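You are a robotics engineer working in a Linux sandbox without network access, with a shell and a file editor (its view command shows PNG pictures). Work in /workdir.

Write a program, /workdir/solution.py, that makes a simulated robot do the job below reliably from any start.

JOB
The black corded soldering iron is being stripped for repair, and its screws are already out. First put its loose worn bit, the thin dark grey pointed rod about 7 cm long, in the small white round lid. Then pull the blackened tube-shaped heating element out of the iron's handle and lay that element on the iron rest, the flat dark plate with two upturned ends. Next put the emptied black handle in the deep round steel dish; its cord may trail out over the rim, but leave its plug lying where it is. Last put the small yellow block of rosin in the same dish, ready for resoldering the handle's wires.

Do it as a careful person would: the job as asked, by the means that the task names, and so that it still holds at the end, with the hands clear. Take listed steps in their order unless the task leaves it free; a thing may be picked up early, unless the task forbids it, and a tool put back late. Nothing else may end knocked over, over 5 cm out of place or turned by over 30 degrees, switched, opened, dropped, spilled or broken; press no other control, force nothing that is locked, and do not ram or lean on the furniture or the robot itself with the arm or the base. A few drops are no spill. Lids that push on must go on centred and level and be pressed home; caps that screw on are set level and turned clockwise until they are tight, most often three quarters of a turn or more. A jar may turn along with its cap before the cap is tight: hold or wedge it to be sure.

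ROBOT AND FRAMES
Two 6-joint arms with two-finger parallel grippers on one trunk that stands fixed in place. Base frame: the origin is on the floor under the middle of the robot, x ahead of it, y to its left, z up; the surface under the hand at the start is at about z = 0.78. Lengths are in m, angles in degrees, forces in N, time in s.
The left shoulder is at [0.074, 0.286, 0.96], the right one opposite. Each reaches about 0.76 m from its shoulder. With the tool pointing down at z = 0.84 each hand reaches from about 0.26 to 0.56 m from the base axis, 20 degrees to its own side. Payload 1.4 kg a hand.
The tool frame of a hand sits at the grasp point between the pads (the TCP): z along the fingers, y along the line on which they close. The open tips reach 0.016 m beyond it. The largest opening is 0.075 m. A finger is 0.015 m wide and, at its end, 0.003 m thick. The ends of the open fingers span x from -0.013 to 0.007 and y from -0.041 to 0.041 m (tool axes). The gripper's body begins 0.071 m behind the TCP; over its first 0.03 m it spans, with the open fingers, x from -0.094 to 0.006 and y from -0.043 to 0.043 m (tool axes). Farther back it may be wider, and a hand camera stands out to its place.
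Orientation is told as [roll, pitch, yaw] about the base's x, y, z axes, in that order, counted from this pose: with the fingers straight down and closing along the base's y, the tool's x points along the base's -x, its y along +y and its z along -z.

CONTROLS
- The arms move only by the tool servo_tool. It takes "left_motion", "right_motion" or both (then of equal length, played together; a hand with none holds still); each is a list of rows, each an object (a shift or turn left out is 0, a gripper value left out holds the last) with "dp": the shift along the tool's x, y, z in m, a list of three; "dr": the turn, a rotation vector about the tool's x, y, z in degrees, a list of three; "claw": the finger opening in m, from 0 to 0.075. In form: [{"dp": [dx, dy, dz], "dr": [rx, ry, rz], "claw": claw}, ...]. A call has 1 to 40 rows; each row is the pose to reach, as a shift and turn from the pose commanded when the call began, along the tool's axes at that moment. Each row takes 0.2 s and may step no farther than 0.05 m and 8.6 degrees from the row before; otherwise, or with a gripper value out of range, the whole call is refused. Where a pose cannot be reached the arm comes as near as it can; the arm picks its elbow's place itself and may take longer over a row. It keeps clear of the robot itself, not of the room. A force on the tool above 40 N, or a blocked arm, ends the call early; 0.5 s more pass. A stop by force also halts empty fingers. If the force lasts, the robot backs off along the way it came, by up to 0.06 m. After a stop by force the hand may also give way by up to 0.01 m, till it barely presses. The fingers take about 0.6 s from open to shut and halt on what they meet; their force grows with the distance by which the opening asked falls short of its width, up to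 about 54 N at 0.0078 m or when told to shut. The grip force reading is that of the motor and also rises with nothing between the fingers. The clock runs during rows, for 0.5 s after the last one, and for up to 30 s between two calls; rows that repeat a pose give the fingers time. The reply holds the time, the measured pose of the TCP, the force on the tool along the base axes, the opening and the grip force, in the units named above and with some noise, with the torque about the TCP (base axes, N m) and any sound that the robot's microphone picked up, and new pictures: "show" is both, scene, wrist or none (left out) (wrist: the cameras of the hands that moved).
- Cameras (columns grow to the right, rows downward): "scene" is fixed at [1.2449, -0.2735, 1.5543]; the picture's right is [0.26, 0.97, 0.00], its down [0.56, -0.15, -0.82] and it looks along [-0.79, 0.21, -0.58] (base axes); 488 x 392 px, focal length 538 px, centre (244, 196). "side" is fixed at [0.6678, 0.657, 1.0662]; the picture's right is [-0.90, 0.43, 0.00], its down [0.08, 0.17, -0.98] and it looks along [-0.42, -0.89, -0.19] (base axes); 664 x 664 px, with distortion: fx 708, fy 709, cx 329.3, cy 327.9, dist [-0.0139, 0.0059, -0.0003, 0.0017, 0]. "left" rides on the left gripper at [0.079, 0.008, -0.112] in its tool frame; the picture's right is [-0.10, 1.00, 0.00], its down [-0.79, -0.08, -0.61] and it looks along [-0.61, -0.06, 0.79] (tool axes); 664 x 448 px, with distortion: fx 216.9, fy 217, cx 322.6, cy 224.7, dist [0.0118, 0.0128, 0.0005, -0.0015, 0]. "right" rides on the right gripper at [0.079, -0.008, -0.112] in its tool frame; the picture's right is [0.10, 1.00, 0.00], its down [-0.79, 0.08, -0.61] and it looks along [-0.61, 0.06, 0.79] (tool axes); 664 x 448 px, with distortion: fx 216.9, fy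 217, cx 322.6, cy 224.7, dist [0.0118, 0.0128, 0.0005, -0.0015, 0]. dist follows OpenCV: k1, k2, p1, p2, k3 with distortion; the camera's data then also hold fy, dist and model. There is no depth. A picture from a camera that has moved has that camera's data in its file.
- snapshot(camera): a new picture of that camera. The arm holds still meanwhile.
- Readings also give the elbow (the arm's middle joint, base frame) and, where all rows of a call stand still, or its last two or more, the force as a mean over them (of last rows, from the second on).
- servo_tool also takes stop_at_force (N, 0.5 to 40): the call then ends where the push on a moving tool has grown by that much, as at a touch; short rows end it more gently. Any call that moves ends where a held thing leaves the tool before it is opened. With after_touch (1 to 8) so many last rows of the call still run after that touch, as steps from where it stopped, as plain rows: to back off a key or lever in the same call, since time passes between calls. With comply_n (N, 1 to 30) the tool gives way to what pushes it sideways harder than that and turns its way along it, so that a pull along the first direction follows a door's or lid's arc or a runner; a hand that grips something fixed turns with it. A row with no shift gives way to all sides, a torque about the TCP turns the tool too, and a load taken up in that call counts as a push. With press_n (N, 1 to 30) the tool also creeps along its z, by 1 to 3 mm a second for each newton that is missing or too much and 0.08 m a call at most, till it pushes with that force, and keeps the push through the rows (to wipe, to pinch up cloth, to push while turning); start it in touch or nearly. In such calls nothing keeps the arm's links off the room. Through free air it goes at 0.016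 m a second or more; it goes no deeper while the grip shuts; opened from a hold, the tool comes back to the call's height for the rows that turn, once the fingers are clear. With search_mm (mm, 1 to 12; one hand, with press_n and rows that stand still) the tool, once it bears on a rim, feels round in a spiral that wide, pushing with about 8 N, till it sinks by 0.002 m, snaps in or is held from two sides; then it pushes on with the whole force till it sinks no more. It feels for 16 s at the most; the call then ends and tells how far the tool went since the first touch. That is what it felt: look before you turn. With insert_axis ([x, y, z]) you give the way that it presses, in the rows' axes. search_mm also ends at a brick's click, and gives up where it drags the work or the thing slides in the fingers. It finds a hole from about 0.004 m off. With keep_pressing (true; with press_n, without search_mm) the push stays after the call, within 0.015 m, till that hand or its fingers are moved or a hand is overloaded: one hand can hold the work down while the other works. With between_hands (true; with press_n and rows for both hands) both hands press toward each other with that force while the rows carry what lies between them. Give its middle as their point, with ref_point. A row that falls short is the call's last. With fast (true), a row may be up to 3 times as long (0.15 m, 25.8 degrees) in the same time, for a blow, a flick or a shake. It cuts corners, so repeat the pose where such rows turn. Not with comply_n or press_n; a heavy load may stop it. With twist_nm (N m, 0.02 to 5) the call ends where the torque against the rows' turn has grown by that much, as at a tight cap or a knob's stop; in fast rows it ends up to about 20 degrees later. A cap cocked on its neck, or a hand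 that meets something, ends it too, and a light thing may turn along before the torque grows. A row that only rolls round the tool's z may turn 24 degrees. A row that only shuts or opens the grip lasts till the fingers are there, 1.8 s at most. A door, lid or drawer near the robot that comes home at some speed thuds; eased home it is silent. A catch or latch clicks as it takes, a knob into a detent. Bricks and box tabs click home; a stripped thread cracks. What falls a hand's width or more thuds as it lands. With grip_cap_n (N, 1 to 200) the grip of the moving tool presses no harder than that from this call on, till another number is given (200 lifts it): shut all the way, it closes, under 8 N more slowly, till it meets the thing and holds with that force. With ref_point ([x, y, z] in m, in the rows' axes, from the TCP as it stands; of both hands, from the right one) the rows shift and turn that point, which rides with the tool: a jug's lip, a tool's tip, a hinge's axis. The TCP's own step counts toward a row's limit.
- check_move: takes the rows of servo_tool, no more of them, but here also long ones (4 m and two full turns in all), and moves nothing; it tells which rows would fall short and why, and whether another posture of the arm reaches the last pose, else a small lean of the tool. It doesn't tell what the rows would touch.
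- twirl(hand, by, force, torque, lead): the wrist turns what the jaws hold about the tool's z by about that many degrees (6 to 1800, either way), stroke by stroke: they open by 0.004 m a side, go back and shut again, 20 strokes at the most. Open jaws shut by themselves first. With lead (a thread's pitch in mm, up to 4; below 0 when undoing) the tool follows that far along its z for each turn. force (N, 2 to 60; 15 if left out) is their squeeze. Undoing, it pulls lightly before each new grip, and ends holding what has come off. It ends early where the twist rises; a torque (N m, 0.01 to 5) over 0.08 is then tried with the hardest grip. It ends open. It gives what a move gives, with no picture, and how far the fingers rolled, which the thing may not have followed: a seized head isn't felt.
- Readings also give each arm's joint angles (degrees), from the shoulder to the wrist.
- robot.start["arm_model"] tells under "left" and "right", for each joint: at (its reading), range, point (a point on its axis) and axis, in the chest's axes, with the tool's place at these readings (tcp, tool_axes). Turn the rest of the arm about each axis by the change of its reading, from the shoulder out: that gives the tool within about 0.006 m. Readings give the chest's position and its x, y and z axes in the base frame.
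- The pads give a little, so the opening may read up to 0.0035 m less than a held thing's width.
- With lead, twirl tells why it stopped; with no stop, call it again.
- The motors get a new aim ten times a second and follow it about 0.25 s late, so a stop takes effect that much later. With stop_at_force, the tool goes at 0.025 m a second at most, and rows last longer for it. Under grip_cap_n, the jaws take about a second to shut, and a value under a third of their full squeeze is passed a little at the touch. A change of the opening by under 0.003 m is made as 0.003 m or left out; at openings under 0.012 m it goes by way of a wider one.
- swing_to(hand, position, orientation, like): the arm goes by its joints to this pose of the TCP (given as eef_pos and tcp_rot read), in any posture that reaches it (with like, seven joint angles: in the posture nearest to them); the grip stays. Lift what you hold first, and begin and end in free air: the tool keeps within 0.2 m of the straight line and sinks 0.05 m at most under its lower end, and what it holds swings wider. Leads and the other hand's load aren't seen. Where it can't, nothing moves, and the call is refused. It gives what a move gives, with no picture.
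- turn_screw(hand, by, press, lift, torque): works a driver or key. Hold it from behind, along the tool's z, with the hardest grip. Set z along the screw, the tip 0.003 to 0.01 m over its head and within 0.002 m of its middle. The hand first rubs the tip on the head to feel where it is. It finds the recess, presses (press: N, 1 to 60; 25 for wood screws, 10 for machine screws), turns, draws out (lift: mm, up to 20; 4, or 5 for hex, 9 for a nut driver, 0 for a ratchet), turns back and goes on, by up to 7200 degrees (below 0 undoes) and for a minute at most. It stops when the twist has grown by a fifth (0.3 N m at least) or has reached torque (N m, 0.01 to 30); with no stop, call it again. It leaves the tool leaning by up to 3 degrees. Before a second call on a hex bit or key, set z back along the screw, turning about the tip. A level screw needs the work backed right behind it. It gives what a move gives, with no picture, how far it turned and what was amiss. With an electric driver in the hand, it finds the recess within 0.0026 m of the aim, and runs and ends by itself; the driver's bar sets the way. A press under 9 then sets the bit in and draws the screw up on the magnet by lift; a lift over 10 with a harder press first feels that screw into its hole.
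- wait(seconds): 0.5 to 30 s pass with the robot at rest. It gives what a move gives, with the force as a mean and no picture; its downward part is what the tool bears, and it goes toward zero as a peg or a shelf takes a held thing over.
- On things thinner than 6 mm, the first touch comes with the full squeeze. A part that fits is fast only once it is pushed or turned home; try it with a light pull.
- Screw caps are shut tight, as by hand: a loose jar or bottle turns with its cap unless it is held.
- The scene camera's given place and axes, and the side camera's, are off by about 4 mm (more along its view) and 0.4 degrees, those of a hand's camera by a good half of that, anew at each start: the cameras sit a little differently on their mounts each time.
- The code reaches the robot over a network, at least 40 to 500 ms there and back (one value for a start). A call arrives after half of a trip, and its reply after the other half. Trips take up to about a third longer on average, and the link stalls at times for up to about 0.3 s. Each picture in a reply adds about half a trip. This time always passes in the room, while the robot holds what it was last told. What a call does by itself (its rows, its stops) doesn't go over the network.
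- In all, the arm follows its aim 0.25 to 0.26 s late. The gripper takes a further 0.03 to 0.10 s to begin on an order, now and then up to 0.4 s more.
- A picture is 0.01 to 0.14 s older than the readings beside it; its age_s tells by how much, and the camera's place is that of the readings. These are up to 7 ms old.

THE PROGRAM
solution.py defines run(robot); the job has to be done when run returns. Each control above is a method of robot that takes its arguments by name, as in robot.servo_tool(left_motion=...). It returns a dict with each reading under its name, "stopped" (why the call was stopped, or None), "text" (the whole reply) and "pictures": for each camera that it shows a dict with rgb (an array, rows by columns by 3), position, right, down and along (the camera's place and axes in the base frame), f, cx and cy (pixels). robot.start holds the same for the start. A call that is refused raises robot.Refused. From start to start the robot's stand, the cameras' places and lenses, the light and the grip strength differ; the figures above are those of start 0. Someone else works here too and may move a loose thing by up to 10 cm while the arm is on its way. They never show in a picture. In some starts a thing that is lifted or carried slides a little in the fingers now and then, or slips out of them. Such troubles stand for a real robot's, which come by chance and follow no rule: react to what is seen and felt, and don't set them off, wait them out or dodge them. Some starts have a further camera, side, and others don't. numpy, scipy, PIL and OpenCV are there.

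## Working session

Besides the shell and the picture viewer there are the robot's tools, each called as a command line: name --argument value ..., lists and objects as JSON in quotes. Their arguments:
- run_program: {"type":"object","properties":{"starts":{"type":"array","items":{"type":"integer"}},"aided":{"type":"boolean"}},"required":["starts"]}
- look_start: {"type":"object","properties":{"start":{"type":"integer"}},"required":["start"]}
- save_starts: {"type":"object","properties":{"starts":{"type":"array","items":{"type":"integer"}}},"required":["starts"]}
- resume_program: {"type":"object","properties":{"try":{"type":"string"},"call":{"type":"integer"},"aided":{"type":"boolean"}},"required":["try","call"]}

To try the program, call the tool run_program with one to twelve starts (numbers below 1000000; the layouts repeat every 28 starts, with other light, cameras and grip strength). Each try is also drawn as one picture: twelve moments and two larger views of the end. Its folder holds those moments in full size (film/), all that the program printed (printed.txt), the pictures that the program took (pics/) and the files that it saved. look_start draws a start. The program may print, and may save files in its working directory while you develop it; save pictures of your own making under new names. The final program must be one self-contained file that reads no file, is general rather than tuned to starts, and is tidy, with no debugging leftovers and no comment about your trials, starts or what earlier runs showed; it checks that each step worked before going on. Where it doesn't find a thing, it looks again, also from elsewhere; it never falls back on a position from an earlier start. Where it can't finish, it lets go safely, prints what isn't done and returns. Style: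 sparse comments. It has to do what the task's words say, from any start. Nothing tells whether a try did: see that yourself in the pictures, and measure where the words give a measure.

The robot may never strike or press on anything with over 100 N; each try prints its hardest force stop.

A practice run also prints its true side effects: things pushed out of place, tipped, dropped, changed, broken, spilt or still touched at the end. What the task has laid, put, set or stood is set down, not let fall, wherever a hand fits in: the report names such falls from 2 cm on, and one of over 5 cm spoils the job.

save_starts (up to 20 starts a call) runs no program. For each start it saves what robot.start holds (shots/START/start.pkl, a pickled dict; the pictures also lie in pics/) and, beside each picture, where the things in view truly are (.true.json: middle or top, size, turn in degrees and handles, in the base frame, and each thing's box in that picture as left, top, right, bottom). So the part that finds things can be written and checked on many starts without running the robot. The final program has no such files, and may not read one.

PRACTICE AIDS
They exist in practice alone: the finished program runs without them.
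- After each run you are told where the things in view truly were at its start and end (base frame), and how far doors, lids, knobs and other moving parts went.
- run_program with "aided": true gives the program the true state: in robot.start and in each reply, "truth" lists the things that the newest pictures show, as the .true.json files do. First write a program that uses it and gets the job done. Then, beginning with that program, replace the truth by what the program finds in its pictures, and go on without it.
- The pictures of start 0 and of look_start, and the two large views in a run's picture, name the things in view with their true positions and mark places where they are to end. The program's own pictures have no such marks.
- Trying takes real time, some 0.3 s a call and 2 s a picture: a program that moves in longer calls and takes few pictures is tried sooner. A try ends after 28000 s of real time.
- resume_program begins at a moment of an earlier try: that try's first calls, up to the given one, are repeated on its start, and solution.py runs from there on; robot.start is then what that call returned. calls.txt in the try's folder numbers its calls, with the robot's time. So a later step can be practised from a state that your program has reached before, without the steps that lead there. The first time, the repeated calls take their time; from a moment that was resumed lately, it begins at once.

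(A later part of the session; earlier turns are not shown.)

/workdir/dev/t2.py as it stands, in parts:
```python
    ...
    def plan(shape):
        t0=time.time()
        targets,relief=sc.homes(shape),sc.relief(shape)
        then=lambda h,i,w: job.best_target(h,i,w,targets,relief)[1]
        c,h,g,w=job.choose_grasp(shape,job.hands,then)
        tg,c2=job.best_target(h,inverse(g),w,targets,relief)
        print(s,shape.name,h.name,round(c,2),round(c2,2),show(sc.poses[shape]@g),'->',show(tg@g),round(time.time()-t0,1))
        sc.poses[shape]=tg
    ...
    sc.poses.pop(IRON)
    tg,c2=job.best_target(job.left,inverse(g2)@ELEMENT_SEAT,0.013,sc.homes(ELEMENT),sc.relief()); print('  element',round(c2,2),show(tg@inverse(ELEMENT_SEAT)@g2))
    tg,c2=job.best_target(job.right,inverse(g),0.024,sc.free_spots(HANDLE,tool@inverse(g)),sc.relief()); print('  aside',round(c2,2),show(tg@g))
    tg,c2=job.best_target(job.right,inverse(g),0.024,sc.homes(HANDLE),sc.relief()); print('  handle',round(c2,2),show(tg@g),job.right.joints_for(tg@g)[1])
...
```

```bash
cd /workdir && sed -i 's/job.best_target(h,/job.best_target(shape,h,/; s/job.best_target(job.left/job.best_target(ELEMENT,job.left/; s/job.best_target(job.right/job.best_target(HANDLE,job.right/' dev/t2.py && sed -i '/rel=sc.relief(ROSIN)/,$d' dev/t2.py && python3 dev/t2.py
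```

```text
0 bit left 0.55 0.44 [0.2946 0.0009 0.7965] yaw -0 lean 2 roll 0 -> [0.4888 0.1172 0.8   ] yaw 60 lean 2 roll 0 0.1
  iron 2.32 1.19 [ 0.304  -0.0765  0.7981] yaw -31 lean 19 roll 0 -> [ 0.4043 -0.1047  0.8439] yaw 100 lean 15 roll -0 | helper [0.3795 0.0361 0.8466] yaw -80 lean 35 roll 0 0.8
  element 0.89 [0.3639 0.2195 0.7998] yaw -0 lean 43 roll 0
  aside 0.13 [ 0.3911 -0.1055  0.7981] yaw 100 lean 19 roll 0
  handle 0.39 [ 0.5071 -0.0795  0.8257] yaw 30 lean 9 roll -0 [27.9168]
0 rosin left 1.25 1.19 [ 0.2515 -0.1732  0.7992] yaw -90 lean 26 roll 0 -> [ 0.5089 -0.0236  0.8132] yaw -60 lean 26 roll 0 0.6
[True, True, True]
1 bit left 0.14 0.04 [ 0.3387 -0.0021  0.7963] yaw -0 lean 18 roll 0 -> [0.5369 0.1242 0.7998] yaw -75 lean 18 roll 0 0.2
  iron 0.76 0.3 [ 0.352  -0.0786  0.7974] yaw -32 lean 39 roll 0 -> [ 0.4277 -0.1462  0.8433] yaw 85 lean 35 roll -0 | helper [ 0.4402 -0.0038  0.8473] yaw -95 lean 25 roll -0 1.2
  element 0.13 [0.4135 0.2174 0.8007] yaw 0 lean 32 roll 0
  aside 0.21 [ 0.4375 -0.1475  0.7974] yaw 85 lean 39 roll 0
  handle 0.02 [ 0.5553 -0.081   0.8253] yaw 30 lean 30 roll -0 [46.7066]
1 rosin left 2.81 2.45 [ 0.3003 -0.1747  0.7982] yaw -88 lean 35 roll 0 -> [ 0.5575 -0.023   0.8122] yaw -60 lean 35 roll 0 0.4
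[True, True, True]
2 bit left 0.14 0.04 [0.338  0.0977 0.7963] yaw -0 lean 18 roll 0 -> [0.5364 0.224  0.7998] yaw -75 lean 18 roll 0 0.2
  iron 0.69 0.23 [0.3504 0.0202 0.7974] yaw -32 lean 39 roll -0 -> [ 0.4277 -0.0262  0.8433] yaw 85 lean 35 roll -0 | helper [0.4402 0.1162 0.8473] yaw -95 lean 25 roll -0 1.0
  element 0.13 [0.4127 0.3169 0.8007] yaw -0 lean 32 roll 0
  aside 0.26 [ 0.4323 -0.0108  0.7974] yaw 85 lean 39 roll -0
  handle 0.8 [0.5502 0.0225 0.8252] yaw 14 lean 29 roll 12 [29.377]
2 rosin left 1.87 1.81 [ 0.299  -0.0771  0.7992] yaw -91 lean 26 roll 0 -> [0.5614 0.0748 0.8132] yaw -66 lean 26 roll 0 0.4
[True, True, True]
3 bit left 0.14 0.04 [0.3397 0.0522 0.7963] yaw 0 lean 18 roll 0 -> [0.538  0.1785 0.7998] yaw -75 lean 18 roll 0 0.2
  iron 0.69 0.23 [ 0.3519 -0.0248  0.7974] yaw -32 lean 39 roll -0 -> [ 0.4277 -0.0662  0.8433] yaw 85 lean 35 roll -0 | helper [0.4402 0.0762 0.8473] yaw -95 lean 25 roll 0 0.9
  element 0.13 [0.4141 0.2713 0.8007] yaw -0 lean 32 roll 0
  aside 0.23 [ 0.4338 -0.056   0.7974] yaw 85 lean 39 roll -0
  handle 0.02 [ 0.5562 -0.0292  0.8253] yaw 30 lean 29 roll 0 [40.5738]
3 rosin left 1.59 1.54 [ 0.3014 -0.1216  0.7992] yaw -90 lean 26 roll 0 -> [0.5555 0.0249 0.8132] yaw -54 lean 26 roll 0 0.4
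[True, True, True]
```

run_program --starts '[3,4,8,9,10,11]' --aided true

```text
start 3: the program ran to its end; ended at 338 s after 187 calls; force stops 0; side effects: none; picture: runs/008_start3/film.png
truly, at the start (base frame, m): old soldering bit middle [0.346, 0.05, 0.783], turned -90.0 degrees; cloudy tub lid middle [0.54, 0.17, 0.785], turned -90.0 degrees; soldering iron middle [0.375, -0.041, 0.796], turned 58.0 degrees; steel parts dish middle [0.58, -0.01, 0.801], turned -90.0 degrees; block of rosin middle [0.3, -0.13, 0.788], turned -90.0 degrees; iron heating element middle [0.461, -0.094, 0.803], turned 58.0 degrees; soldering iron cord middle [0.468, -0.199, 0.773]; soldering iron rest middle [0.43, 0.27, 0.8], turned -90.0 degrees
truly, at the end (base frame, m): old soldering bit middle [0.541, 0.171, 0.787], turned -90.0 degrees; cloudy tub lid middle [0.54, 0.17, 0.785], turned -90.0 degrees; soldering iron middle [0.579, -0.017, 0.819], turned 109.0 degrees; steel parts dish middle [0.58, -0.01, 0.801], turned -90.0 degrees; block of rosin middle [0.566, 0.025, 0.802], turned -66.0 degrees; iron heating element middle [0.432, 0.272, 0.796], turned -90.0 degrees; soldering iron rest middle [0.43, 0.27, 0.8], turned -90.0 degrees; soldering iron cord middle [0.513, -0.221, 0.779]; spare heating element middle [0.578, 0.409, 0.793], turned 60.0 degrees; new pointed soldering bit middle [0.586, 0.35, 0.783], turned -90.0 degrees; stick of solder middle [0.59, 0.47, 0.782], turned -84.0 degrees; fan capacitor middle [0.676, 0.171, 0.849], turned -90.0 degrees; spare fuse carrier middle [0.683, 0.36, 0.787], turned -80.0 degrees; mains transformer middle [0.67, 0.177, 0.81], turned -79.0 degrees
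truly, parts that move: amplifier treble knob turns from -135 (shut) to 135 (open) degrees: -0 at the start, -0 to -0 on the way, -0 at the end; amplifier bass knob turns from -135 (shut) to 135 (open) degrees: -0 at the start, -0 to -0 on the way, -0 at the end; amplifier volume knob turns from -135 (shut) to 135 (open) degrees: -0 at the start, -0 to -0 on the way, -0 at the end; test bulb switch turns from -11 (shut) to 11 (open) degrees: -11 at the start, -11 to -11 on the way, -11 at the end; test board main switch turns from -8 (shut) to 8 (open) degrees: -8 at the start, -8 to -8 on the way, -8 at the end
26.3] rot=[4.1, -36.5, -90.2] F=[2.9, -5.4, -3.5] w=34.2  miss=[ 0.2  0.3 -1. ]
     look[159] left shift=[-0.1  0.5 -1.2] 0.1deg keys=13
       HELD rosin [ 297.4 -127.6  808. ] h=1 s=-0 err=[0.4 3.4 1. ] [0.72, 0.74, 0.74] in_hand [-0.   0.  10.1] -0.0
== put left dish
   [162] t=299.1 left rows=30 pos=[566.4  11.1 861.6] rot=[4.2, -36.3, -68.1] F=[1.7, -0.2, 1.7] w=34.2  miss=[-0.3  0.7  0.2]
     look[163] left shift=[  1.2 -10.7   3.7] 0.5deg keys=13
       element [432.1 269.  795.5] h=-179 s=-7 err=[ 0.1 -3.  -0.5] [0.53, 0.53] 
       HELD rosin [567.7  11.5 844.3] h=24 s=-0 err=[ 0.7 -0.5  0.3] [0.55, 0.55, 0.55] in_hand [-2.  -0.  13.5] 0.0
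   [166] t=304.6 left rows=5 pos=[563.3  24.7 856.4] rot=[4.0, -35.4, -67.7] F=[7.9, -4.0, -0.4] w=34.2  miss=[-1.   0.4 -4.9]
   [167] t=306.5 left rows=5 pos=[565.3  23.9 846. ] rot=[4.9, -35.9, -68.2] F=[0.2, 0.6, 1.0] w=34.2  miss=[ 0.9 -0.4  3.8]
     look[168] left shift=[0.3 0.5 0.3] 0.1deg keys=13
       HELD rosin [567.1  24.1 828.8] h=24 s=0 err=[ 1.1 -0.9 -0.2] [0.61, 0.61, 0.61] in_hand [-2.2 -0.  13.9] -0.0
   [171] t=311.7 left rows=4 pos=[563.3  23.7 823.4] rot=[4.9, -35.7, -68.6] F=[-8.0, 2.7, 0.5] w=34.2  miss=[-0.7  0.  -0.8]
     look[172] left shift=[0.5 1.  0.2] 0.2deg keys=13
   [175] t=316.5 left rows=2 pos=[563.5  23.7 818.5] rot=[4.5, -35.8, -68.2] F=[-4.9, 1.5, 2.0] w=34.2  miss=[0. 1. 1.]
   [176] t=317.6 left rows=1 pos=[563.6  22.2 818.9] rot=[4.7, -35.9, -68.4] F=[-3.1, 0.1, 3.0] w=34.2  miss=[ 0.1 -0.5  1.4]
   [177] t=318.7 left rows=1 pos=[564.1  22.5 818.6] rot=[4.8, -36.0, -68.4] F=[-2.4, 1.2, 2.7] w=34.2  miss=[ 0.6 -0.2  1.1]
   [178] t=319.9 left rows=1 pos=[564.4  22.  819.4] rot=[4.9, -36.0, -68.5] F=[6.7, -2.3, 0.3] w=34.2 
   [179] t=321.4 left rows=3 pos=[564.3  22.2 818.6] rot=[4.9, -36.1, -68.5] F=[-0.3, 0.4, -0.2] w=45.2 
   [180] t=324.1 left rows=9 pos=[564.7  21.3 878.3] rot=[4.8, -36.0, -68.5] F=[-1.3, 0.3, -2.5] w=45.2  miss=[ 0.7 -1.  -0.1]
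     look[181] left shift=[ 0.3  0.8 -1.4] 0.2deg keys=13
       rosin [565.4  27.1 802. ] h=24 s=0 err=[-0.6  2.1  0. ] [0.72] 
== review
   [184] t=333.9 left rows=27 pos=[293.1 322.1 979.7] rot=[2.7, -3.2, -1.0] F=[-1.2, -1.1, -1.3] w=45.2  miss=[-1.4  0.3  1.1]
     look[185] left shift=[ 5.2 -1.  -2.2] 1.2deg keys=14
     look[185] right shift=[ 2.6  3.3 -5.1] 0.8deg keys=15
       element [433.1 281.2 795.5] h=176 s=-7 err=[ 1.1  9.2 -0.5] [0.6, 0.5] 
== wind_up
All four steps are done.
cpu 43 calls 188 pictures 117

start 4: the program ran to its end; ended at 321 s after 187 calls; force stops 0; side effects: none; picture: runs/008_start4/film.png
truly, at the start (base frame, m): old soldering bit middle [0.296, 0.0, 0.783], turned -90.0 degrees; cloudy tub lid middle [0.49, 0.12, 0.785], turned -90.0 degrees; soldering iron middle [0.325, -0.091, 0.796], turned 58.0 degrees; steel parts dish middle [0.53, -0.06, 0.801], turned -90.0 degrees; block of rosin middle [0.25, -0.18, 0.788], turned -90.0 degrees; iron heating element middle [0.411, -0.144, 0.803], turned 58.0 degrees; soldering iron cord middle [0.418, -0.249, 0.773]; soldering iron rest middle [0.38, 0.22, 0.8], turned -90.0 degrees; fan capacitor middle [0.626, 0.121, 0.849], turned -90.0 degrees; mains transformer middle [0.62, 0.127, 0.81], turned -79.0 degrees; new pointed soldering bit middle [0.536, 0.3, 0.783], turned -90.0 degrees; spare heating element middle [0.528, 0.359, 0.793], turned 60.0 degrees
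truly, at the end (base frame, m): old soldering bit middle [0.489, 0.118, 0.787], turned -46.0 degrees; cloudy tub lid middle [0.49, 0.119, 0.785], turned -90.0 degrees; soldering iron middle [0.529, -0.067, 0.819], turned 119.0 degrees; steel parts dish middle [0.53, -0.06, 0.801], turned -90.0 degrees; block of rosin middle [0.513, -0.028, 0.802], turned -59.0 degrees; iron heating element middle [0.383, 0.219, 0.796], turned -90.0 degrees; soldering iron rest middle [0.38, 0.22, 0.8], turned -90.0 degrees; soldering iron cord middle [0.459, -0.272, 0.779]; spare heating element middle [0.528, 0.359, 0.793], turned 60.0 degrees; new pointed soldering bit middle [0.536, 0.3, 0.783], turned -90.0 degrees; stick of solder middle [0.54, 0.42, 0.782], turned -84.0 degrees; spare fuse carrier middle [0.633, 0.31, 0.787], turned -80.0 degrees; fan capacitor middle [0.626, 0.121, 0.849], turned -90.0 degrees; mains transformer middle [0.62, 0.127, 0.81], turned -79.0 degrees; amplifier bass knob middle [0.69, 0.319, 0.826], turned to -0.0 degrees (shut -135.0, open 135.0); tin of nuts middle [0.485, 0.65, 0.8], turned -90.0 degrees
truly, parts that move: amplifier treble knob turns from -135 (shut) to 135 (open) degrees: -0 at the start, -0 to -0 on the way, -0 at the end; amplifier bass knob turns from -135 (shut) to 135 (open) degrees: -0 at the start, -0 to -0 on the way, -0 at the end
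=-0 err=[-0.5 -0.1 -1.7] [0.7, 0.7, 0.7] in_hand [-0.9  0.  13.5] -0.0
== put left dish
   [160] t=281.9 left rows=27 pos=[506.  -25.7 860. ] rot=[-1.6, -25.9, -58.8] F=[1.5, -1.6, 1.1] w=33.9  miss=[-0.7 -0.  -1.8]
     look[161] left shift=[-2.6 -2.7  6.3] 0.8deg keys=15
       HELD rosin [507.8 -30.9 844.7] h=30 s=-1 err=[-0.2 -1.9 -2.3] [0.6, 0.61, 0.61] in_hand [-1.  -0.  15.5] -0.0
   [164] t=286.5 left rows=2 pos=[508.8 -22.1 860.3] rot=[-0.8, -25.5, -58.9] F=[-6.5, 3.8, -1.1] w=33.9  miss=[-0.1  0.2  0.4]
   [165] t=288.2 left rows=4 pos=[508.7 -22.8 842.3] rot=[-0.6, -25.6, -58.8] F=[-2.9, 1.3, 1.3] w=33.9  miss=[-0.4 -0.3  2.1]
     look[166] left shift=[0.8 0.8 0. ] 0.1deg keys=15
       handle [527.6 -62.7 819. ] h=28 s=-5 err=[-1.4  4.3  0. ] [0.67, 0.62] 
       HELD rosin [509.7 -24.6 829.3] h=30 s=0 err=[-1.3  0.4  0.3] [0.61, 0.62, 0.62] in_hand [ 0.2 -0.  11.9] -0.0
   [169] t=293.0 left rows=4 pos=[509.7 -26.2 821.6] rot=[-0.6, -25.7, -58.8] F=[0.6, -0.2, 2.2] w=33.9  miss=[-0.  -0.4  2.2]
   [170] t=294.1 left rows=1 pos=[508.7 -25.3 817.7] rot=[-0.5, -25.1, -58.8] F=[-6.6, 5.0, -0.4] w=33.9  miss=[-1.   0.5 -1.8]
   [171] t=295.1 left rows=1 pos=[510.  -25.1 817.8] rot=[-0.6, -25.3, -58.7] F=[-8.6, 5.2, -0.5] w=33.9  miss=[ 0.3  0.7 -1.7]
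     look[172] left shift=[0.2 1.1 0.1] 0.1deg keys=15
   [175] t=299.4 left rows=2 pos=[510.9 -28.  815. ] rot=[-0.4, -25.8, -59.1] F=[-1.6, 2.0, 1.2] w=33.9  miss=[ 1.3 -0.9  2.2]
   [176] t=300.5 left rows=1 pos=[510.9 -27.8 814.9] rot=[-0.4, -25.9, -59.0] F=[-0.6, 1.2, 2.8] w=33.9  miss=[ 1.4 -0.8  2.1]
   [177] t=301.6 left rows=1 pos=[510.9 -27.9 815. ] rot=[-0.4, -25.9, -59.0] F=[-0.4, 1.0, 2.5] w=33.9  miss=[ 1.4 -0.9  2.2]
   [178] t=303.0 left rows=2 pos=[510.1 -27.  814.9] rot=[-0.4, -25.7, -58.9] F=[-9.3, 6.2, -0.2] w=33.9 
   [179] t=304.4 left rows=3 pos=[510.4 -26.6 814.6] rot=[-0.4, -25.9, -58.9] F=[3.3, -1.1, 0.1] w=44.9 
   [180] t=307.6 left rows=11 pos=[510.6 -26.5 873.8] rot=[-0.3, -26.1, -59.0] F=[8.2, -3.9, 0.6] w=44.9  miss=[ 0.9 -0.4 -0.9]
     look[181] left shift=[-0.1 -0.1 -0.7] 0.1deg keys=15
       rosin [510.6 -25.4 802. ] h=31 s=0 err=[-2.4  2.6  0. ] [0.72] 
== review
   [184] t=317.8 left rows=30 pos=[292.3 316.6 987. ] rot=[0.1, 0.6, 0.5] F=[1.5, 0.2, -0.5] w=44.9  miss=[-1.2 -0.2  0.9]
     look[185] left shift=[ 3.3 -3.5  4.7] 1.5deg keys=16
     look[185] right shift=[-5.1  7.7 -6.1] 0.9deg keys=17
== wind_up
All four steps are done.
cpu 45 calls 188 pictures 117

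start 8: the program ran to its end; ended at 320 s after 212 calls; force stops 0; side effects: none; picture: runs/008_start8/film.png
truly, at the start (base frame, m): old soldering bit middle [0.296, 0.0, 0.783], turned -90.0 degrees; cloudy tub lid middle [0.49, 0.12, 0.785], turned -90.0 degrees; soldering iron middle [0.325, -0.091, 0.796], turned 58.0 degrees; steel parts dish middle [0.53, -0.06, 0.801], turned -90.0 degrees; block of rosin middle [0.25, -0.18, 0.788], turned -90.0 degrees; iron heating element middle [0.411, -0.144, 0.803], turned 58.0 degrees; soldering iron cord middle [0.418, -0.249, 0.773]; soldering iron rest middle [0.38, 0.22, 0.8], turned -90.0 degrees; fan capacitor middle [0.626, 0.121, 0.849], turned -90.0 degrees; mains transformer middle [0.62, 0.127, 0.81], turned -79.0 degrees; old toothbrush middle [0.686, -0.224, 0.787], turned -68.0 degrees; new pointed soldering bit middle [0.536, 0.3, 0.783], turned -90.0 degrees
truly, at the end (base frame, m): old soldering bit middle [0.491, 0.119, 0.787], turned -75.0 degrees; cloudy tub lid middle [0.488, 0.121, 0.785], turned -91.0 degrees; soldering iron middle [0.529, -0.066, 0.819], turned 119.0 degrees; steel parts dish middle [0.53, -0.06, 0.801], turned -90.0 degrees; block of rosin middle [0.507, -0.029, 0.802], turned -54.0 degrees; iron heating element middle [0.383, 0.221, 0.796], turned -89.0 degrees; soldering iron rest middle [0.38, 0.22, 0.8], turned -90.0 degrees; soldering iron cord middle [0.46, -0.272, 0.779]; spare heating element middle [0.528, 0.359, 0.793], turned 60.0 degrees; new pointed soldering bit middle [0.536, 0.3, 0.783], turned -90.0 degrees; stick of solder middle [0.54, 0.42, 0.782], turned -84.0 degrees; spare fuse carrier middle [0.633, 0.31, 0.787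], turned -80.0 degrees; fan capacitor middle [0.626, 0.121, 0.849], turned -90.0 degrees; mains transformer middle [0.62, 0.127, 0.81], turned -79.0 degrees; amplifier bass knob middle [0.69, 0.319, 0.826], turned to -0.0 degrees (shut -135.0, open 135.0); amplifier treble knob middle [0.69, 0.263, 0.826], turned to -0.0 degrees (shut -135.0, open 135.0)
truly, parts that move: amplifier treble knob turns from -135 (shut) to 135 (open) degrees: -0 at the start, -0 to -0 on the way, -0 at the end; amplifier bass knob turns from -135 (shut) to 135 (open) degrees: -0 at the start, -0 to -0 on the way, -0 at the end; amplifier volume knob turns from -135 (shut) to 135 (open) degrees: -0 at the start, -0 to -0 on the way, -0 at the end
8] t=274.5 left rows=2 pos=[510.4 -16.4 808.8] rot=[-2.1, -21.3, -54.7] F=[0.8, -0.1, 0.8] w=34.0  miss=[0.3 0.2 1.9]
   [189] t=275.3 left rows=1 pos=[511.  -17.6 807.7] rot=[-2.1, -21.5, -54.8] F=[1.4, -0.6, 0.5] w=34.0  miss=[ 0.9 -1.   0.8]
   [190] t=276.1 left rows=1 pos=[510.3 -16.9 807.8] rot=[-2.3, -21.2, -54.3] F=[2.8, -2.4, 1.0] w=34.0  miss=[ 0.2 -0.3  0.9]
   [191] t=277.4 left rows=3 pos=[511.5 -16.8 808.3] rot=[-2.2, -21.3, -54.3] F=[-7.8, 4.2, 0.6] w=45.2 
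   [192] t=280.7 left rows=13 pos=[508.6 -15.1 855. ] rot=[-2.7, -19.9, -54.2] F=[8.8, -5.9, -0.3] w=45.2  miss=[ -1.3   0.7 -13.2]
     look[193] left shift=[-8.   4.7 -3.2] 0.2deg keys=17
       handle [543.9 -51.4 819. ] h=-137 s=-5 err=[14.9 14.6  0. ] [0.35, 0.2, 0.18, 0.25, 0.31, 0.2, 0.16] 
       rosin [508.2 -22.7 802. ] h=37 s=0 err=[1.2 6.3 0. ] [0.7, 0.7] 
== review
   [196] t=291.0 left rows=31 pos=[ 304.9  307.4 1000.3] rot=[-1.2, 5.4, -1.9] F=[3.0, -1.0, -0.3] w=45.2  miss=[ 2.  -0.4  1.5]
     look[197] left UNLOCATED shift=[0. 0. 0.] 0.0deg keys=17
     look[197] right shift=[-4.9  6.1 -4.1] 0.8deg keys=18
       handle [543.9 -51.4 819. ] h=-137 s=-5 err=[14.9 14.6  0. ] [0.27, 0.26, 0.18, 0.15, 0.17, 0.22, 0.21] UNSURE
   [200] t=299.2 right rows=15 pos=[ 404.4 -145.8  931.5] rot=[-0.2, -1.5, -4.0] F=[-4.4, -3.6, -2.4] w=75.1  miss=[ 1.5 -0.6  1. ]
     look[201] right shift=[ 2.8 -4.9  3.4] 0.4deg keys=18
       handle [543.9 -51.4 819. ] h=-137 s=-5 err=[14.9 14.6  0. ] [0.36, 0.36, 0.38, 0.24, 0.25, 0.28, 0.15] UNSURE
       search handle False [0.26, 0.14, 0.3, 0.21, 0.24, 0.23, 0.44, 0.37, 0.44, 0.46]
   [204] t=306.7 right rows=10 pos=[ 300.6 -129.2  946.5] rot=[-0.1, -1.4, -3.5] F=[6.6, 2.7, 2.0] w=75.1  miss=[1.1 1.5 1. ]
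     look[205] right shift=[-0.5 -0.6 -2.1] 0.2deg keys=18
       handle [543.9 -51.4 819. ] h=-137 s=-5 err=[14.9 14.6  0. ] [0.32, 0.25, 0.31, 0.31, 0.27, 0.27, 0.25] UNSURE
       search handle False [0.25, 0.23, 0.31, 0.23, 0.24, 0.21, 0.21, 0.4, 0.4, 0.32]
   [208] t=314.7 right rows=13 pos=[ 356.9 -301.3  946.5] rot=[-0.4, -1.2, -3.4] F=[-7.0, 2.5, -2.1] w=75.1  miss=[-2.2 -1.5 -1.5]
     look[209] right shift=[-1.9  4.9  0.7] 0.5deg keys=18
       handle [528.1 -62.8 819. ] h=27 s=-6 err=[-0.9  3.2  0. ] [0.29, 0.22, 0.25, 0.25, 0.24, 0.37, 0.3] 
== wind_up
   [212] t=320.2 right rows=7 pos=[ 290.6 -324.   976.9] rot=[-0.9, -1.1, -3.9] F=[3.6, 0.6, 0.4] w=75.1  miss=[-0.2  0.7  0.9]
All four steps are done.
cpu 61 calls 213 pictures 126

start 9: the program ran to its end; ended at 302 s after 199 calls; force stops 0; side effects: none; picture: runs/008_start9/film.png
truly, at the start (base frame, m): old soldering bit middle [0.346, 0.0, 0.783], turned -90.0 degrees; cloudy tub lid middle [0.54, 0.12, 0.785], turned -90.0 degrees; soldering iron middle [0.375, -0.091, 0.796], turned 58.0 degrees; steel parts dish middle [0.58, -0.06, 0.801], turned -90.0 degrees; block of rosin middle [0.3, -0.18, 0.788], turned -90.0 degrees; iron heating element middle [0.461, -0.144, 0.803], turned 58.0 degrees; soldering iron cord middle [0.468, -0.249, 0.773]; soldering iron rest middle [0.43, 0.22, 0.8], turned -90.0 degrees; fan capacitor middle [0.676, 0.121, 0.849], turned -90.0 degrees
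truly, at the end (base frame, m): old soldering bit middle [0.539, 0.121, 0.787], turned -90.0 degrees; cloudy tub lid middle [0.539, 0.12, 0.785], turned -90.0 degrees; soldering iron middle [0.58, -0.069, 0.819], turned 105.0 degrees; steel parts dish middle [0.58, -0.06, 0.801], turned -90.0 degrees; block of rosin middle [0.567, -0.027, 0.802], turned -67.0 degrees; iron heating element middle [0.434, 0.222, 0.796], turned -89.0 degrees; soldering iron rest middle [0.43, 0.22, 0.8], turned -90.0 degrees; soldering iron cord middle [0.512, -0.268, 0.779]; spare heating element middle [0.578, 0.359, 0.793], turned 60.0 degrees; new pointed soldering bit middle [0.586, 0.3, 0.783], turned -90.0 degrees; stick of solder middle [0.59, 0.42, 0.782], turned -84.0 degrees; spare fuse carrier middle [0.683, 0.31, 0.787], turned -80.0 degrees; tin of nuts middle [0.535, 0.65, 0.8], turned -90.0 degrees; fan capacitor middle [0.676, 0.121, 0.849], turned -90.0 degrees
truly, parts that move: amplifier treble knob turns from -135 (shut) to 135 (open) degrees: -0 at the start, -0 to -0 on the way, -0 at the end; amplifier bass knob turns from -135 (shut) to 135 (open) degrees: -0 at the start, -0 to -0 on the way, -0 at the end; test board main switch turns from -8 (shut) to 8 (open) degrees: -8 at the start, -8 to -8 on the way, -8 at the end
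miss=[-0.5 -0.1  2.3]
     look[173] left shift=[ -3.2 -13.2   4.6] 0.8deg keys=15
       element [435.2 219.7 795.5] h=-178 s=-7 err=[ 1.2 -2.3 -0.5] [0.74] 
       handle [578.5 -69.6 819. ] h=14 s=-5 err=[-1.5 -0.6  0. ] [0.51, 0.51] 
       HELD rosin [560.2 -43.2 847.9] h=24 s=-1 err=[-0.8 -3.2 -0.1] [0.54, 0.54, 0.54] in_hand [-2.  -0.  13.3] 0.0
   [176] t=270.1 left rows=5 pos=[562.2 -27.6 864. ] rot=[2.6, -38.8, -69.6] F=[9.4, -5.3, -0.4] w=34.3  miss=[-2.   0.5 -4.5]
   [177] t=272.0 left rows=6 pos=[562.5 -27.6 841. ] rot=[3.0, -38.9, -69.6] F=[0.5, 0.1, 0.6] w=34.3  miss=[-1.6  0.4 -4.7]
     look[178] left shift=[ 0.7 -0.   0.5] 0.2deg keys=15
       HELD rosin [561.8 -26.3 823.2] h=24 s=-0 err=[-2.2 -1.3  2.2] [0.64, 0.64, 0.64] in_hand [-1.2  0.   9.7] -0.0
   [181] t=276.2 left rows=4 pos=[563.7 -31.3 826.4] rot=[3.0, -39.1, -69.7] F=[1.4, 0.0, 2.0] w=34.3  miss=[-1.  -0.8  0.8]
   [182] t=277.4 left rows=1 pos=[564.3 -31.3 822.3] rot=[3.2, -39.2, -69.8] F=[9.6, -4.5, 0.7] w=34.3  miss=[-0.4 -0.8 -3.3]
   [183] t=278.7 left rows=3 pos=[563.5 -29.7 824.7] rot=[2.8, -38.9, -69.5] F=[0.5, -0.9, -1.9] w=34.3  miss=[-1.2  0.8 -0.9]
     look[184] left shift=[ 0.7  0.4 -0.3] 0.1deg keys=15
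       HELD rosin [563.5 -27.3 804.2] h=24 s=-0 err=[-1.5 -1.3  0.2] [0.62, 0.62, 0.62] in_hand [-0.1 -0.  11.7] 0.0
   [187] t=282.7 left rows=3 pos=[564.2 -32.4 822.2] rot=[3.1, -39.4, -69.7] F=[8.8, -3.7, 2.4] w=34.3  miss=[ 0.2 -1.7  1.3]
   [188] t=283.6 left rows=1 pos=[564.8 -30.9 822.2] rot=[3.1, -39.4, -69.6] F=[5.3, -3.0, 0.1] w=34.3  miss=[ 0.8 -0.2  1.3]
   [189] t=284.6 left rows=1 pos=[564.6 -31.1 822.3] rot=[3.3, -39.6, -69.7] F=[7.2, -3.8, 1.8] w=34.3  miss=[ 0.6 -0.4  1.4]
   [190] t=285.5 left rows=1 pos=[564.3 -31.9 822.6] rot=[3.4, -39.6, -69.9] F=[0.2, -0.1, -0.7] w=34.3 
   [191] t=286.8 left rows=3 pos=[564.3 -31.9 822.7] rot=[3.4, -39.6, -69.9] F=[-0.5, 0.2, -0.7] w=45.3 
   [192] t=289.6 left rows=10 pos=[565.2 -31.8 884.5] rot=[3.5, -39.7, -70.0] F=[-2.5, 1.1, -1.3] w=45.3  miss=[0.6 0.2 2. ]
     look[193] left shift=[ 0.3  1.5 -1. ] 0.3deg keys=15
       rosin [565.  -27.7 802. ] h=25 s=0 err=[-2.  -0.7  0. ] [0.68, 0.68] 
== review
   [196] t=299.3 left rows=32 pos=[293.8 318.3 974.1] rot=[-1.6, -4.5, -1.8] F=[3.0, -1.3, 0.8] w=45.3  miss=[-1.   0.6  0.1]
     look[197] left shift=[ 3.5 -5.4 -7.2] 1.4deg keys=16
     look[197] right shift=[3.6 0.8 3. ] 1.0deg keys=17
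== wind_up
All four steps are done.
cpu 44 calls 200 pictures 117

start 10: the program ran to its end; ended at 269 s after 194 calls; force stops 0; side effects: none; picture: runs/008_start10/film.png
truly, at the start (base frame, m): old soldering bit middle [0.346, 0.1, 0.783], turned -90.0 degrees; cloudy tub lid middle [0.54, 0.22, 0.785], turned -90.0 degrees; soldering iron middle [0.375, 0.009, 0.796], turned 58.0 degrees; steel parts dish middle [0.58, 0.04, 0.801], turned -90.0 degrees; block of rosin middle [0.3, -0.08, 0.788], turned -90.0 degrees; iron heating element middle [0.461, -0.044, 0.803], turned 58.0 degrees; soldering iron rest middle [0.43, 0.32, 0.8], turned -90.0 degrees; soldering iron cord middle [0.468, -0.149, 0.773]; fan capacitor middle [0.676, 0.221, 0.849], turned -90.0 degrees; mains transformer middle [0.67, 0.227, 0.81], turned -79.0 degrees; new pointed soldering bit middle [0.586, 0.4, 0.783], turned -90.0 degrees
truly, at the end (base frame, m): old soldering bit middle [0.541, 0.22, 0.787], turned -91.0 degrees; cloudy tub lid middle [0.54, 0.22, 0.785], turned -90.0 degrees; soldering iron middle [0.578, 0.036, 0.819], turned 115.0 degrees; steel parts dish middle [0.58, 0.04, 0.801], turned -90.0 degrees; block of rosin middle [0.557, 0.07, 0.802], turned -55.0 degrees; iron heating element middle [0.434, 0.322, 0.796], turned -89.0 degrees; soldering iron rest middle [0.43, 0.32, 0.8], turned -90.0 degrees; soldering iron cord middle [0.514, -0.173, 0.779]; new pointed soldering bit middle [0.586, 0.4, 0.783], turned -90.0 degrees; spare heating element middle [0.578, 0.459, 0.793], turned 60.0 degrees; stick of solder middle [0.59, 0.52, 0.782], turned -84.0 degrees; fan capacitor middle [0.676, 0.221, 0.849], turned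 -90.0 degrees; mains transformer middle [0.67, 0.227, 0.81], turned -79.0 degrees; spare fuse carrier middle [0.683, 0.41, 0.787], turned -80.0 degrees
truly, parts that move: amplifier treble knob turns from -135 (shut) to 135 (open) degrees: -0 at the start, -0 to -0 on the way, -0 at the end; amplifier bass knob turns from -135 (shut) to 135 (open) degrees: -0 at the start, -0 to -0 on the way, -0 at the end; test board main switch turns from -8 (shut) to 8 (open) degrees: -8 at the start, -8 to -8 on the way, -8 at the end
  [167] t=237.8 left rows=34 pos=[553.9  62.2 858.8] rot=[-1.0, -23.2, -53.4] F=[6.4, -2.9, 1.0] w=34.0  miss=[-0.8 -0.2 -2.3]
     look[168] left shift=[-2.6 -8.9  1.7] 0.6deg keys=15
       HELD rosin [553.2  62.5 839.8] h=36 s=-1 err=[ 0.2 -1.5 -2.2] [0.59, 0.6, 0.6] in_hand [-1.7 -0.  14.3] -0.0
   [171] t=241.5 left rows=5 pos=[555.5  73.8 856.1] rot=[-0.3, -23.4, -53.5] F=[4.8, -1.9, -0.6] w=34.0  miss=[-0.3  0.5 -2.8]
   [172] t=242.9 left rows=4 pos=[555.2  73.7 840.3] rot=[0.0, -23.6, -53.9] F=[8.9, -4.3, 1.0] w=34.0  miss=[-0.6  0.4 -3.7]
     look[173] left shift=[ 0.4  0.  -0. ] 0.1deg keys=15
       HELD rosin [555.7  73.1 820.5] h=36 s=0 err=[-0.3 -1.9 -2.5] [0.55, 0.56, 0.56] in_hand [-2.1 -0.  15.5] -0.0
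   [176] t=246.5 left rows=4 pos=[556.4  72.  825.8] rot=[0.2, -24.3, -54.1] F=[-3.3, 0.8, -1.5] w=34.0  miss=[ 1.6 -1.7 -1.2]
   [177] t=247.3 left rows=1 pos=[556.1  72.7 826.5] rot=[0.1, -24.2, -53.9] F=[2.1, -2.3, -0.7] w=34.0  miss=[ 1.3 -1.  -0.5]
   [178] t=248.1 left rows=1 pos=[555.1  73.2 828.4] rot=[0.0, -23.8, -53.8] F=[-2.6, 0.7, -0.6] w=34.0  miss=[ 0.3 -0.5  1.4]
     look[179] left shift=[ 0.2 -0.4  1.1] 0.2deg keys=15
   [182] t=251.3 left rows=3 pos=[557.5  72.4 822.6] rot=[0.2, -24.3, -53.9] F=[1.4, -1.4, 1.3] w=34.0  miss=[ 2.9 -1.6  3.2]
   [183] t=252.2 left rows=1 pos=[556.5  71.1 819.5] rot=[0.1, -24.4, -54.0] F=[6.2, -3.8, 1.3] w=34.0  miss=[ 1.9 -2.9  0.1]
   [184] t=253.0 left rows=1 pos=[556.1  71.1 819.1] rot=[0.0, -24.3, -54.0] F=[-0.5, 0.1, 0.3] w=34.0  miss=[ 1.5 -2.9 -0.3]
   [185] t=254.0 left rows=2 pos=[555.2  70.7 820.7] rot=[-0.2, -24.2, -54.0] F=[-8.1, 3.4, -1.1] w=34.0 
   [186] t=255.2 left rows=3 pos=[556.3  69.8 822.6] rot=[-0.1, -24.4, -54.1] F=[1.8, -0.5, -0.5] w=45.1 
   [187] t=258.2 left rows=12 pos=[557.7  69.2 885.2] rot=[0.2, -24.9, -54.2] F=[-1.9, 1.8, 0.4] w=45.1  miss=[ 1.2 -0.5  2.6]
     look[188] left shift=[-0.1  0.6 -0.3] 0.1deg keys=15
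       rosin [554.8  71.8 802. ] h=37 s=0 err=[-2.2  1.8  0. ] [0.76, 0.76] 
== review
   [191] t=266.8 left rows=29 pos=[294.  316.1 976.6] rot=[-1.8, -3.5, 0.6] F=[3.1, -0.2, 0.9] w=45.1  miss=[ 0.4 -0.9  1.1]
     look[192] left shift=[ 1.  -3.4 -5.6] 0.7deg keys=16
     look[192] right shift=[ 1.7  4.8 -6.3] 1.1deg keys=17
       element [429.3 321.5 795.5] h=-178 s=-7 err=[-4.7 -0.5 -0.5] [0.69, 0.69] 
       handle [576.2  37.9 819. ] h=25 s=-5 err=[-1.8  1.9  0. ] [0.63, 0.58] 
== wind_up
All four steps are done.
cpu 43 calls 195 pictures 117

start 11: the program ran to its end; ended at 364 s after 200 calls; force stops 0; side effects: none; picture: runs/008_start11/film.png
truly, at the start (base frame, m): old soldering bit middle [0.346, 0.05, 0.783], turned -90.0 degrees; cloudy tub lid middle [0.54, 0.17, 0.785], turned -90.0 degrees; soldering iron middle [0.375, -0.041, 0.796], turned 58.0 degrees; steel parts dish middle [0.58, -0.01, 0.801], turned -90.0 degrees; block of rosin middle [0.3, -0.13, 0.788], turned -90.0 degrees; iron heating element middle [0.461, -0.094, 0.803], turned 58.0 degrees; soldering iron cord middle [0.468, -0.199, 0.773]; soldering iron rest middle [0.43, 0.27, 0.8], turned -90.0 degrees
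truly, at the end (base frame, m): old soldering bit middle [0.539, 0.172, 0.787], turned -90.0 degrees; cloudy tub lid middle [0.539, 0.17, 0.785], turned -90.0 degrees; soldering iron middle [0.58, -0.019, 0.819], turned 112.0 degrees; steel parts dish middle [0.58, -0.01, 0.801], turned -90.0 degrees; block of rosin middle [0.559, 0.02, 0.802], turned -54.0 degrees; iron heating element middle [0.433, 0.27, 0.796], turned -90.0 degrees; soldering iron rest middle [0.43, 0.27, 0.8], turned -90.0 degrees; soldering iron cord middle [0.514, -0.223, 0.779]; spare heating element middle [0.578, 0.409, 0.793], turned 60.0 degrees; new pointed soldering bit middle [0.586, 0.35, 0.783], turned -90.0 degrees; stick of solder middle [0.59, 0.47, 0.782], turned -84.0 degrees; fan capacitor middle [0.676, 0.171, 0.849], turned -90.0 degrees; spare fuse carrier middle [0.683, 0.36, 0.787], turned -80.0 degrees; mains transformer middle [0.67, 0.177, 0.81], turned -79.0 degrees
truly, parts that move: amplifier treble knob turns from -135 (shut) to 135 (open) degrees: -0 at the start, -0 to -0 on the way, -0 at the end; amplifier bass knob turns from -135 (shut) to 135 (open) degrees: -0 at the start, -0 to -0 on the way, -0 at the end; amplifier volume knob turns from -135 (shut) to 135 (open) degrees: -0 at the start, -0 to -0 on the way, -0 at the end; test bulb switch turns from -11 (shut) to 11 (open) degrees: -11 at the start, -11 to -11 on the way, -11 at the end
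3] rot=[2.3, -26.3, -91.7] F=[-0.5, -0.3, -3.6] w=34.0  miss=[-1.4  2.5 -4. ]
     look[171] left shift=[ 0.1  0.2 -0.8] 0.2deg keys=14
       HELD rosin [ 296.8 -130.2  803.4] h=-1 s=-0 err=[ 0.8  0.8 -0.6] [0.73, 0.73, 0.73] in_hand [-0.1  0.  12.7] 0.0
== put left dish
   [174] t=320.7 left rows=33 pos=[555.2   9.8 864.8] rot=[2.2, -27.0, -54.5] F=[5.0, -3.4, 0.7] w=34.0  miss=[-0.3 -0.4  2.1]
     look[175] left shift=[-0.5 -8.   4. ] 0.8deg keys=15
       HELD rosin [557.6  10.8 849.3] h=36 s=-0 err=[ 0.6 -0.2  1.3] [0.55, 0.56, 0.58] in_hand [-1.4  0.  11.9] -0.0
   [178] t=325.9 left rows=3 pos=[555.3  19.7 858.8] rot=[2.4, -26.1, -54.5] F=[7.2, -4.8, 0.3] w=34.0  miss=[-1.1  1.3 -6. ]
   [179] t=328.0 left rows=6 pos=[557.3  17.6 845.3] rot=[2.8, -27.1, -54.5] F=[2.7, -0.6, -0.1] w=34.0  miss=[ 0.8 -0.8  4.7]
     look[180] left shift=[0.7 1.  0.1] 0.1deg keys=15
       HELD rosin [559.9  20.2 829.5] h=36 s=0 err=[-0.1  0.2  0.5] [0.62, 0.64, 0.64] in_hand [-0.6  0.  11.8] -0.0
   [183] t=333.8 left rows=5 pos=[555.9  15.7 823.7] rot=[2.9, -27.2, -54.8] F=[-3.3, 1.5, 1.6] w=34.0  miss=[-0.6 -0.9  1. ]
   [184] t=335.2 left rows=2 pos=[556.4  17.5 819.9] rot=[2.5, -26.6, -54.5] F=[2.1, -0.6, 0.8] w=34.0  miss=[-0.1  0.9 -2.8]
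   [185] t=336.7 left rows=2 pos=[556.9  16.  824.5] rot=[2.6, -26.8, -54.6] F=[9.8, -4.9, -0.1] w=34.0  miss=[ 0.4 -0.6  1.8]
     look[186] left shift=[ 0.7  1.5 -0.1] 0.2deg keys=15
   [189] t=342.0 left rows=3 pos=[557.1  14.3 818.2] rot=[2.9, -27.1, -55.0] F=[6.7, -2.2, 2.7] w=34.0  miss=[ 1.2 -0.7  1.9]
   [190] t=343.2 left rows=1 pos=[557.1  14.8 818. ] rot=[2.9, -27.2, -55.0] F=[-1.0, 0.6, 1.7] w=34.0  miss=[ 1.2 -0.2  1.7]
   [191] t=344.3 left rows=1 pos=[555.9  15.4 817.8] rot=[2.7, -26.9, -54.9] F=[-7.8, 4.8, -0.7] w=34.0  miss=[0.  0.4 1.5]
   [192] t=345.9 left rows=3 pos=[556.3  15.2 818.7] rot=[2.8, -27.0, -54.9] F=[-2.2, 1.4, 0.0] w=45.1 
   [193] t=349.3 left rows=12 pos=[556.7  14.9 881.5] rot=[3.0, -27.4, -55.1] F=[-7.7, 3.9, -1.8] w=45.1  miss=[ 0.7 -0.5  2.8]
     look[194] left shift=[ 0.3 -0.4  0.6] 0.1deg keys=15
       rosin [558.7  20.6 802. ] h=39 s=0 err=[-0.3  0.6  0. ] [0.68, 0.68] 
== review
   [197] t=360.3 left rows=31 pos=[290.9 320.8 979.8] rot=[2.4, -1.6, -0.7] F=[-1.8, 0.2, -1.9] w=45.1  miss=[-1.5 -0.2 -0.6]
     look[198] left shift=[ 3.9 -2.9 -0.5] 1.0deg keys=16
     look[198] right shift=[-0.7  5.   1.7] 1.2deg keys=16
== wind_up
All four steps are done.
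cpu 45 calls 201 pictures 117
```

```bash
cd /workdir && for s in 3 4 8 9 10 11; do echo "#### $s"; grep -n -E "STOPPED|Setback|UNSURE|UNLOCATED|Giving|Not done|All four|Traceback|^map" runs/008_start$s/printed.txt | cut -c1-220; done
```

```text
#### 3
7:map scene right left side left right left right left right [('left', array([-1.7,  1.5, -1.4,  2.2, -2.6, -0.6])), ('right', array([-0.7,  2.6, -2.7,  3.4, -0.2,  0.4]))]
185:All four steps are done.
#### 4
7:map scene right left side left right left right left right [('left', array([ 0.2, -1.2,  1.8, -1.7, -0.2, -0.4])), ('right', array([ 1.2,  1.4, -1.5,  1.5,  2. , -3.2]))]
186:All four steps are done.
#### 8
7:map scene right left side left right left right left right [('left', array([ 0.9, -4.4,  5.1, -6.4,  0.3,  2.1])), ('right', array([ 0.4,  1. , -1.7,  1.7, -0.8, -3.1]))]
196:     look[197] left UNLOCATED shift=[0. 0. 0.] 0.0deg keys=17
198:       handle [543.9 -51.4 819. ] h=-137 s=-5 err=[14.9 14.6  0. ] [0.27, 0.26, 0.18, 0.15, 0.17, 0.22, 0.21] UNSURE
201:       handle [543.9 -51.4 819. ] h=-137 s=-5 err=[14.9 14.6  0. ] [0.36, 0.36, 0.38, 0.24, 0.25, 0.28, 0.15] UNSURE
205:       handle [543.9 -51.4 819. ] h=-137 s=-5 err=[14.9 14.6  0. ] [0.32, 0.25, 0.31, 0.31, 0.27, 0.27, 0.25] UNSURE
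212:All four steps are done.
#### 9
7:map scene right left side left right left right left right [('left', array([-0.1,  2.4, -2.7,  3.4,  1.6,  1.4])), ('right', array([-0.6, -0.5,  0.7, -0.4, -1.3, -1.5]))]
206:All four steps are done.
#### 10
7:map scene right left side left right left right left right [('left', array([ 0.2,  1.7, -1.8,  2.6,  1.8, -0.6])), ('right', array([ 0.6,  2.6, -2.8,  3.3,  2.2, -2.6]))]
199:All four steps are done.
#### 11
7:map scene right left side left right left right left right [('left', array([-1.2,  0.7, -0.5,  0.8, -2.4, -0.5])), ('right', array([ 0.6, -0.2,  0.2, -0.3,  0.2, -2.6]))]
199:All four steps are done.
```

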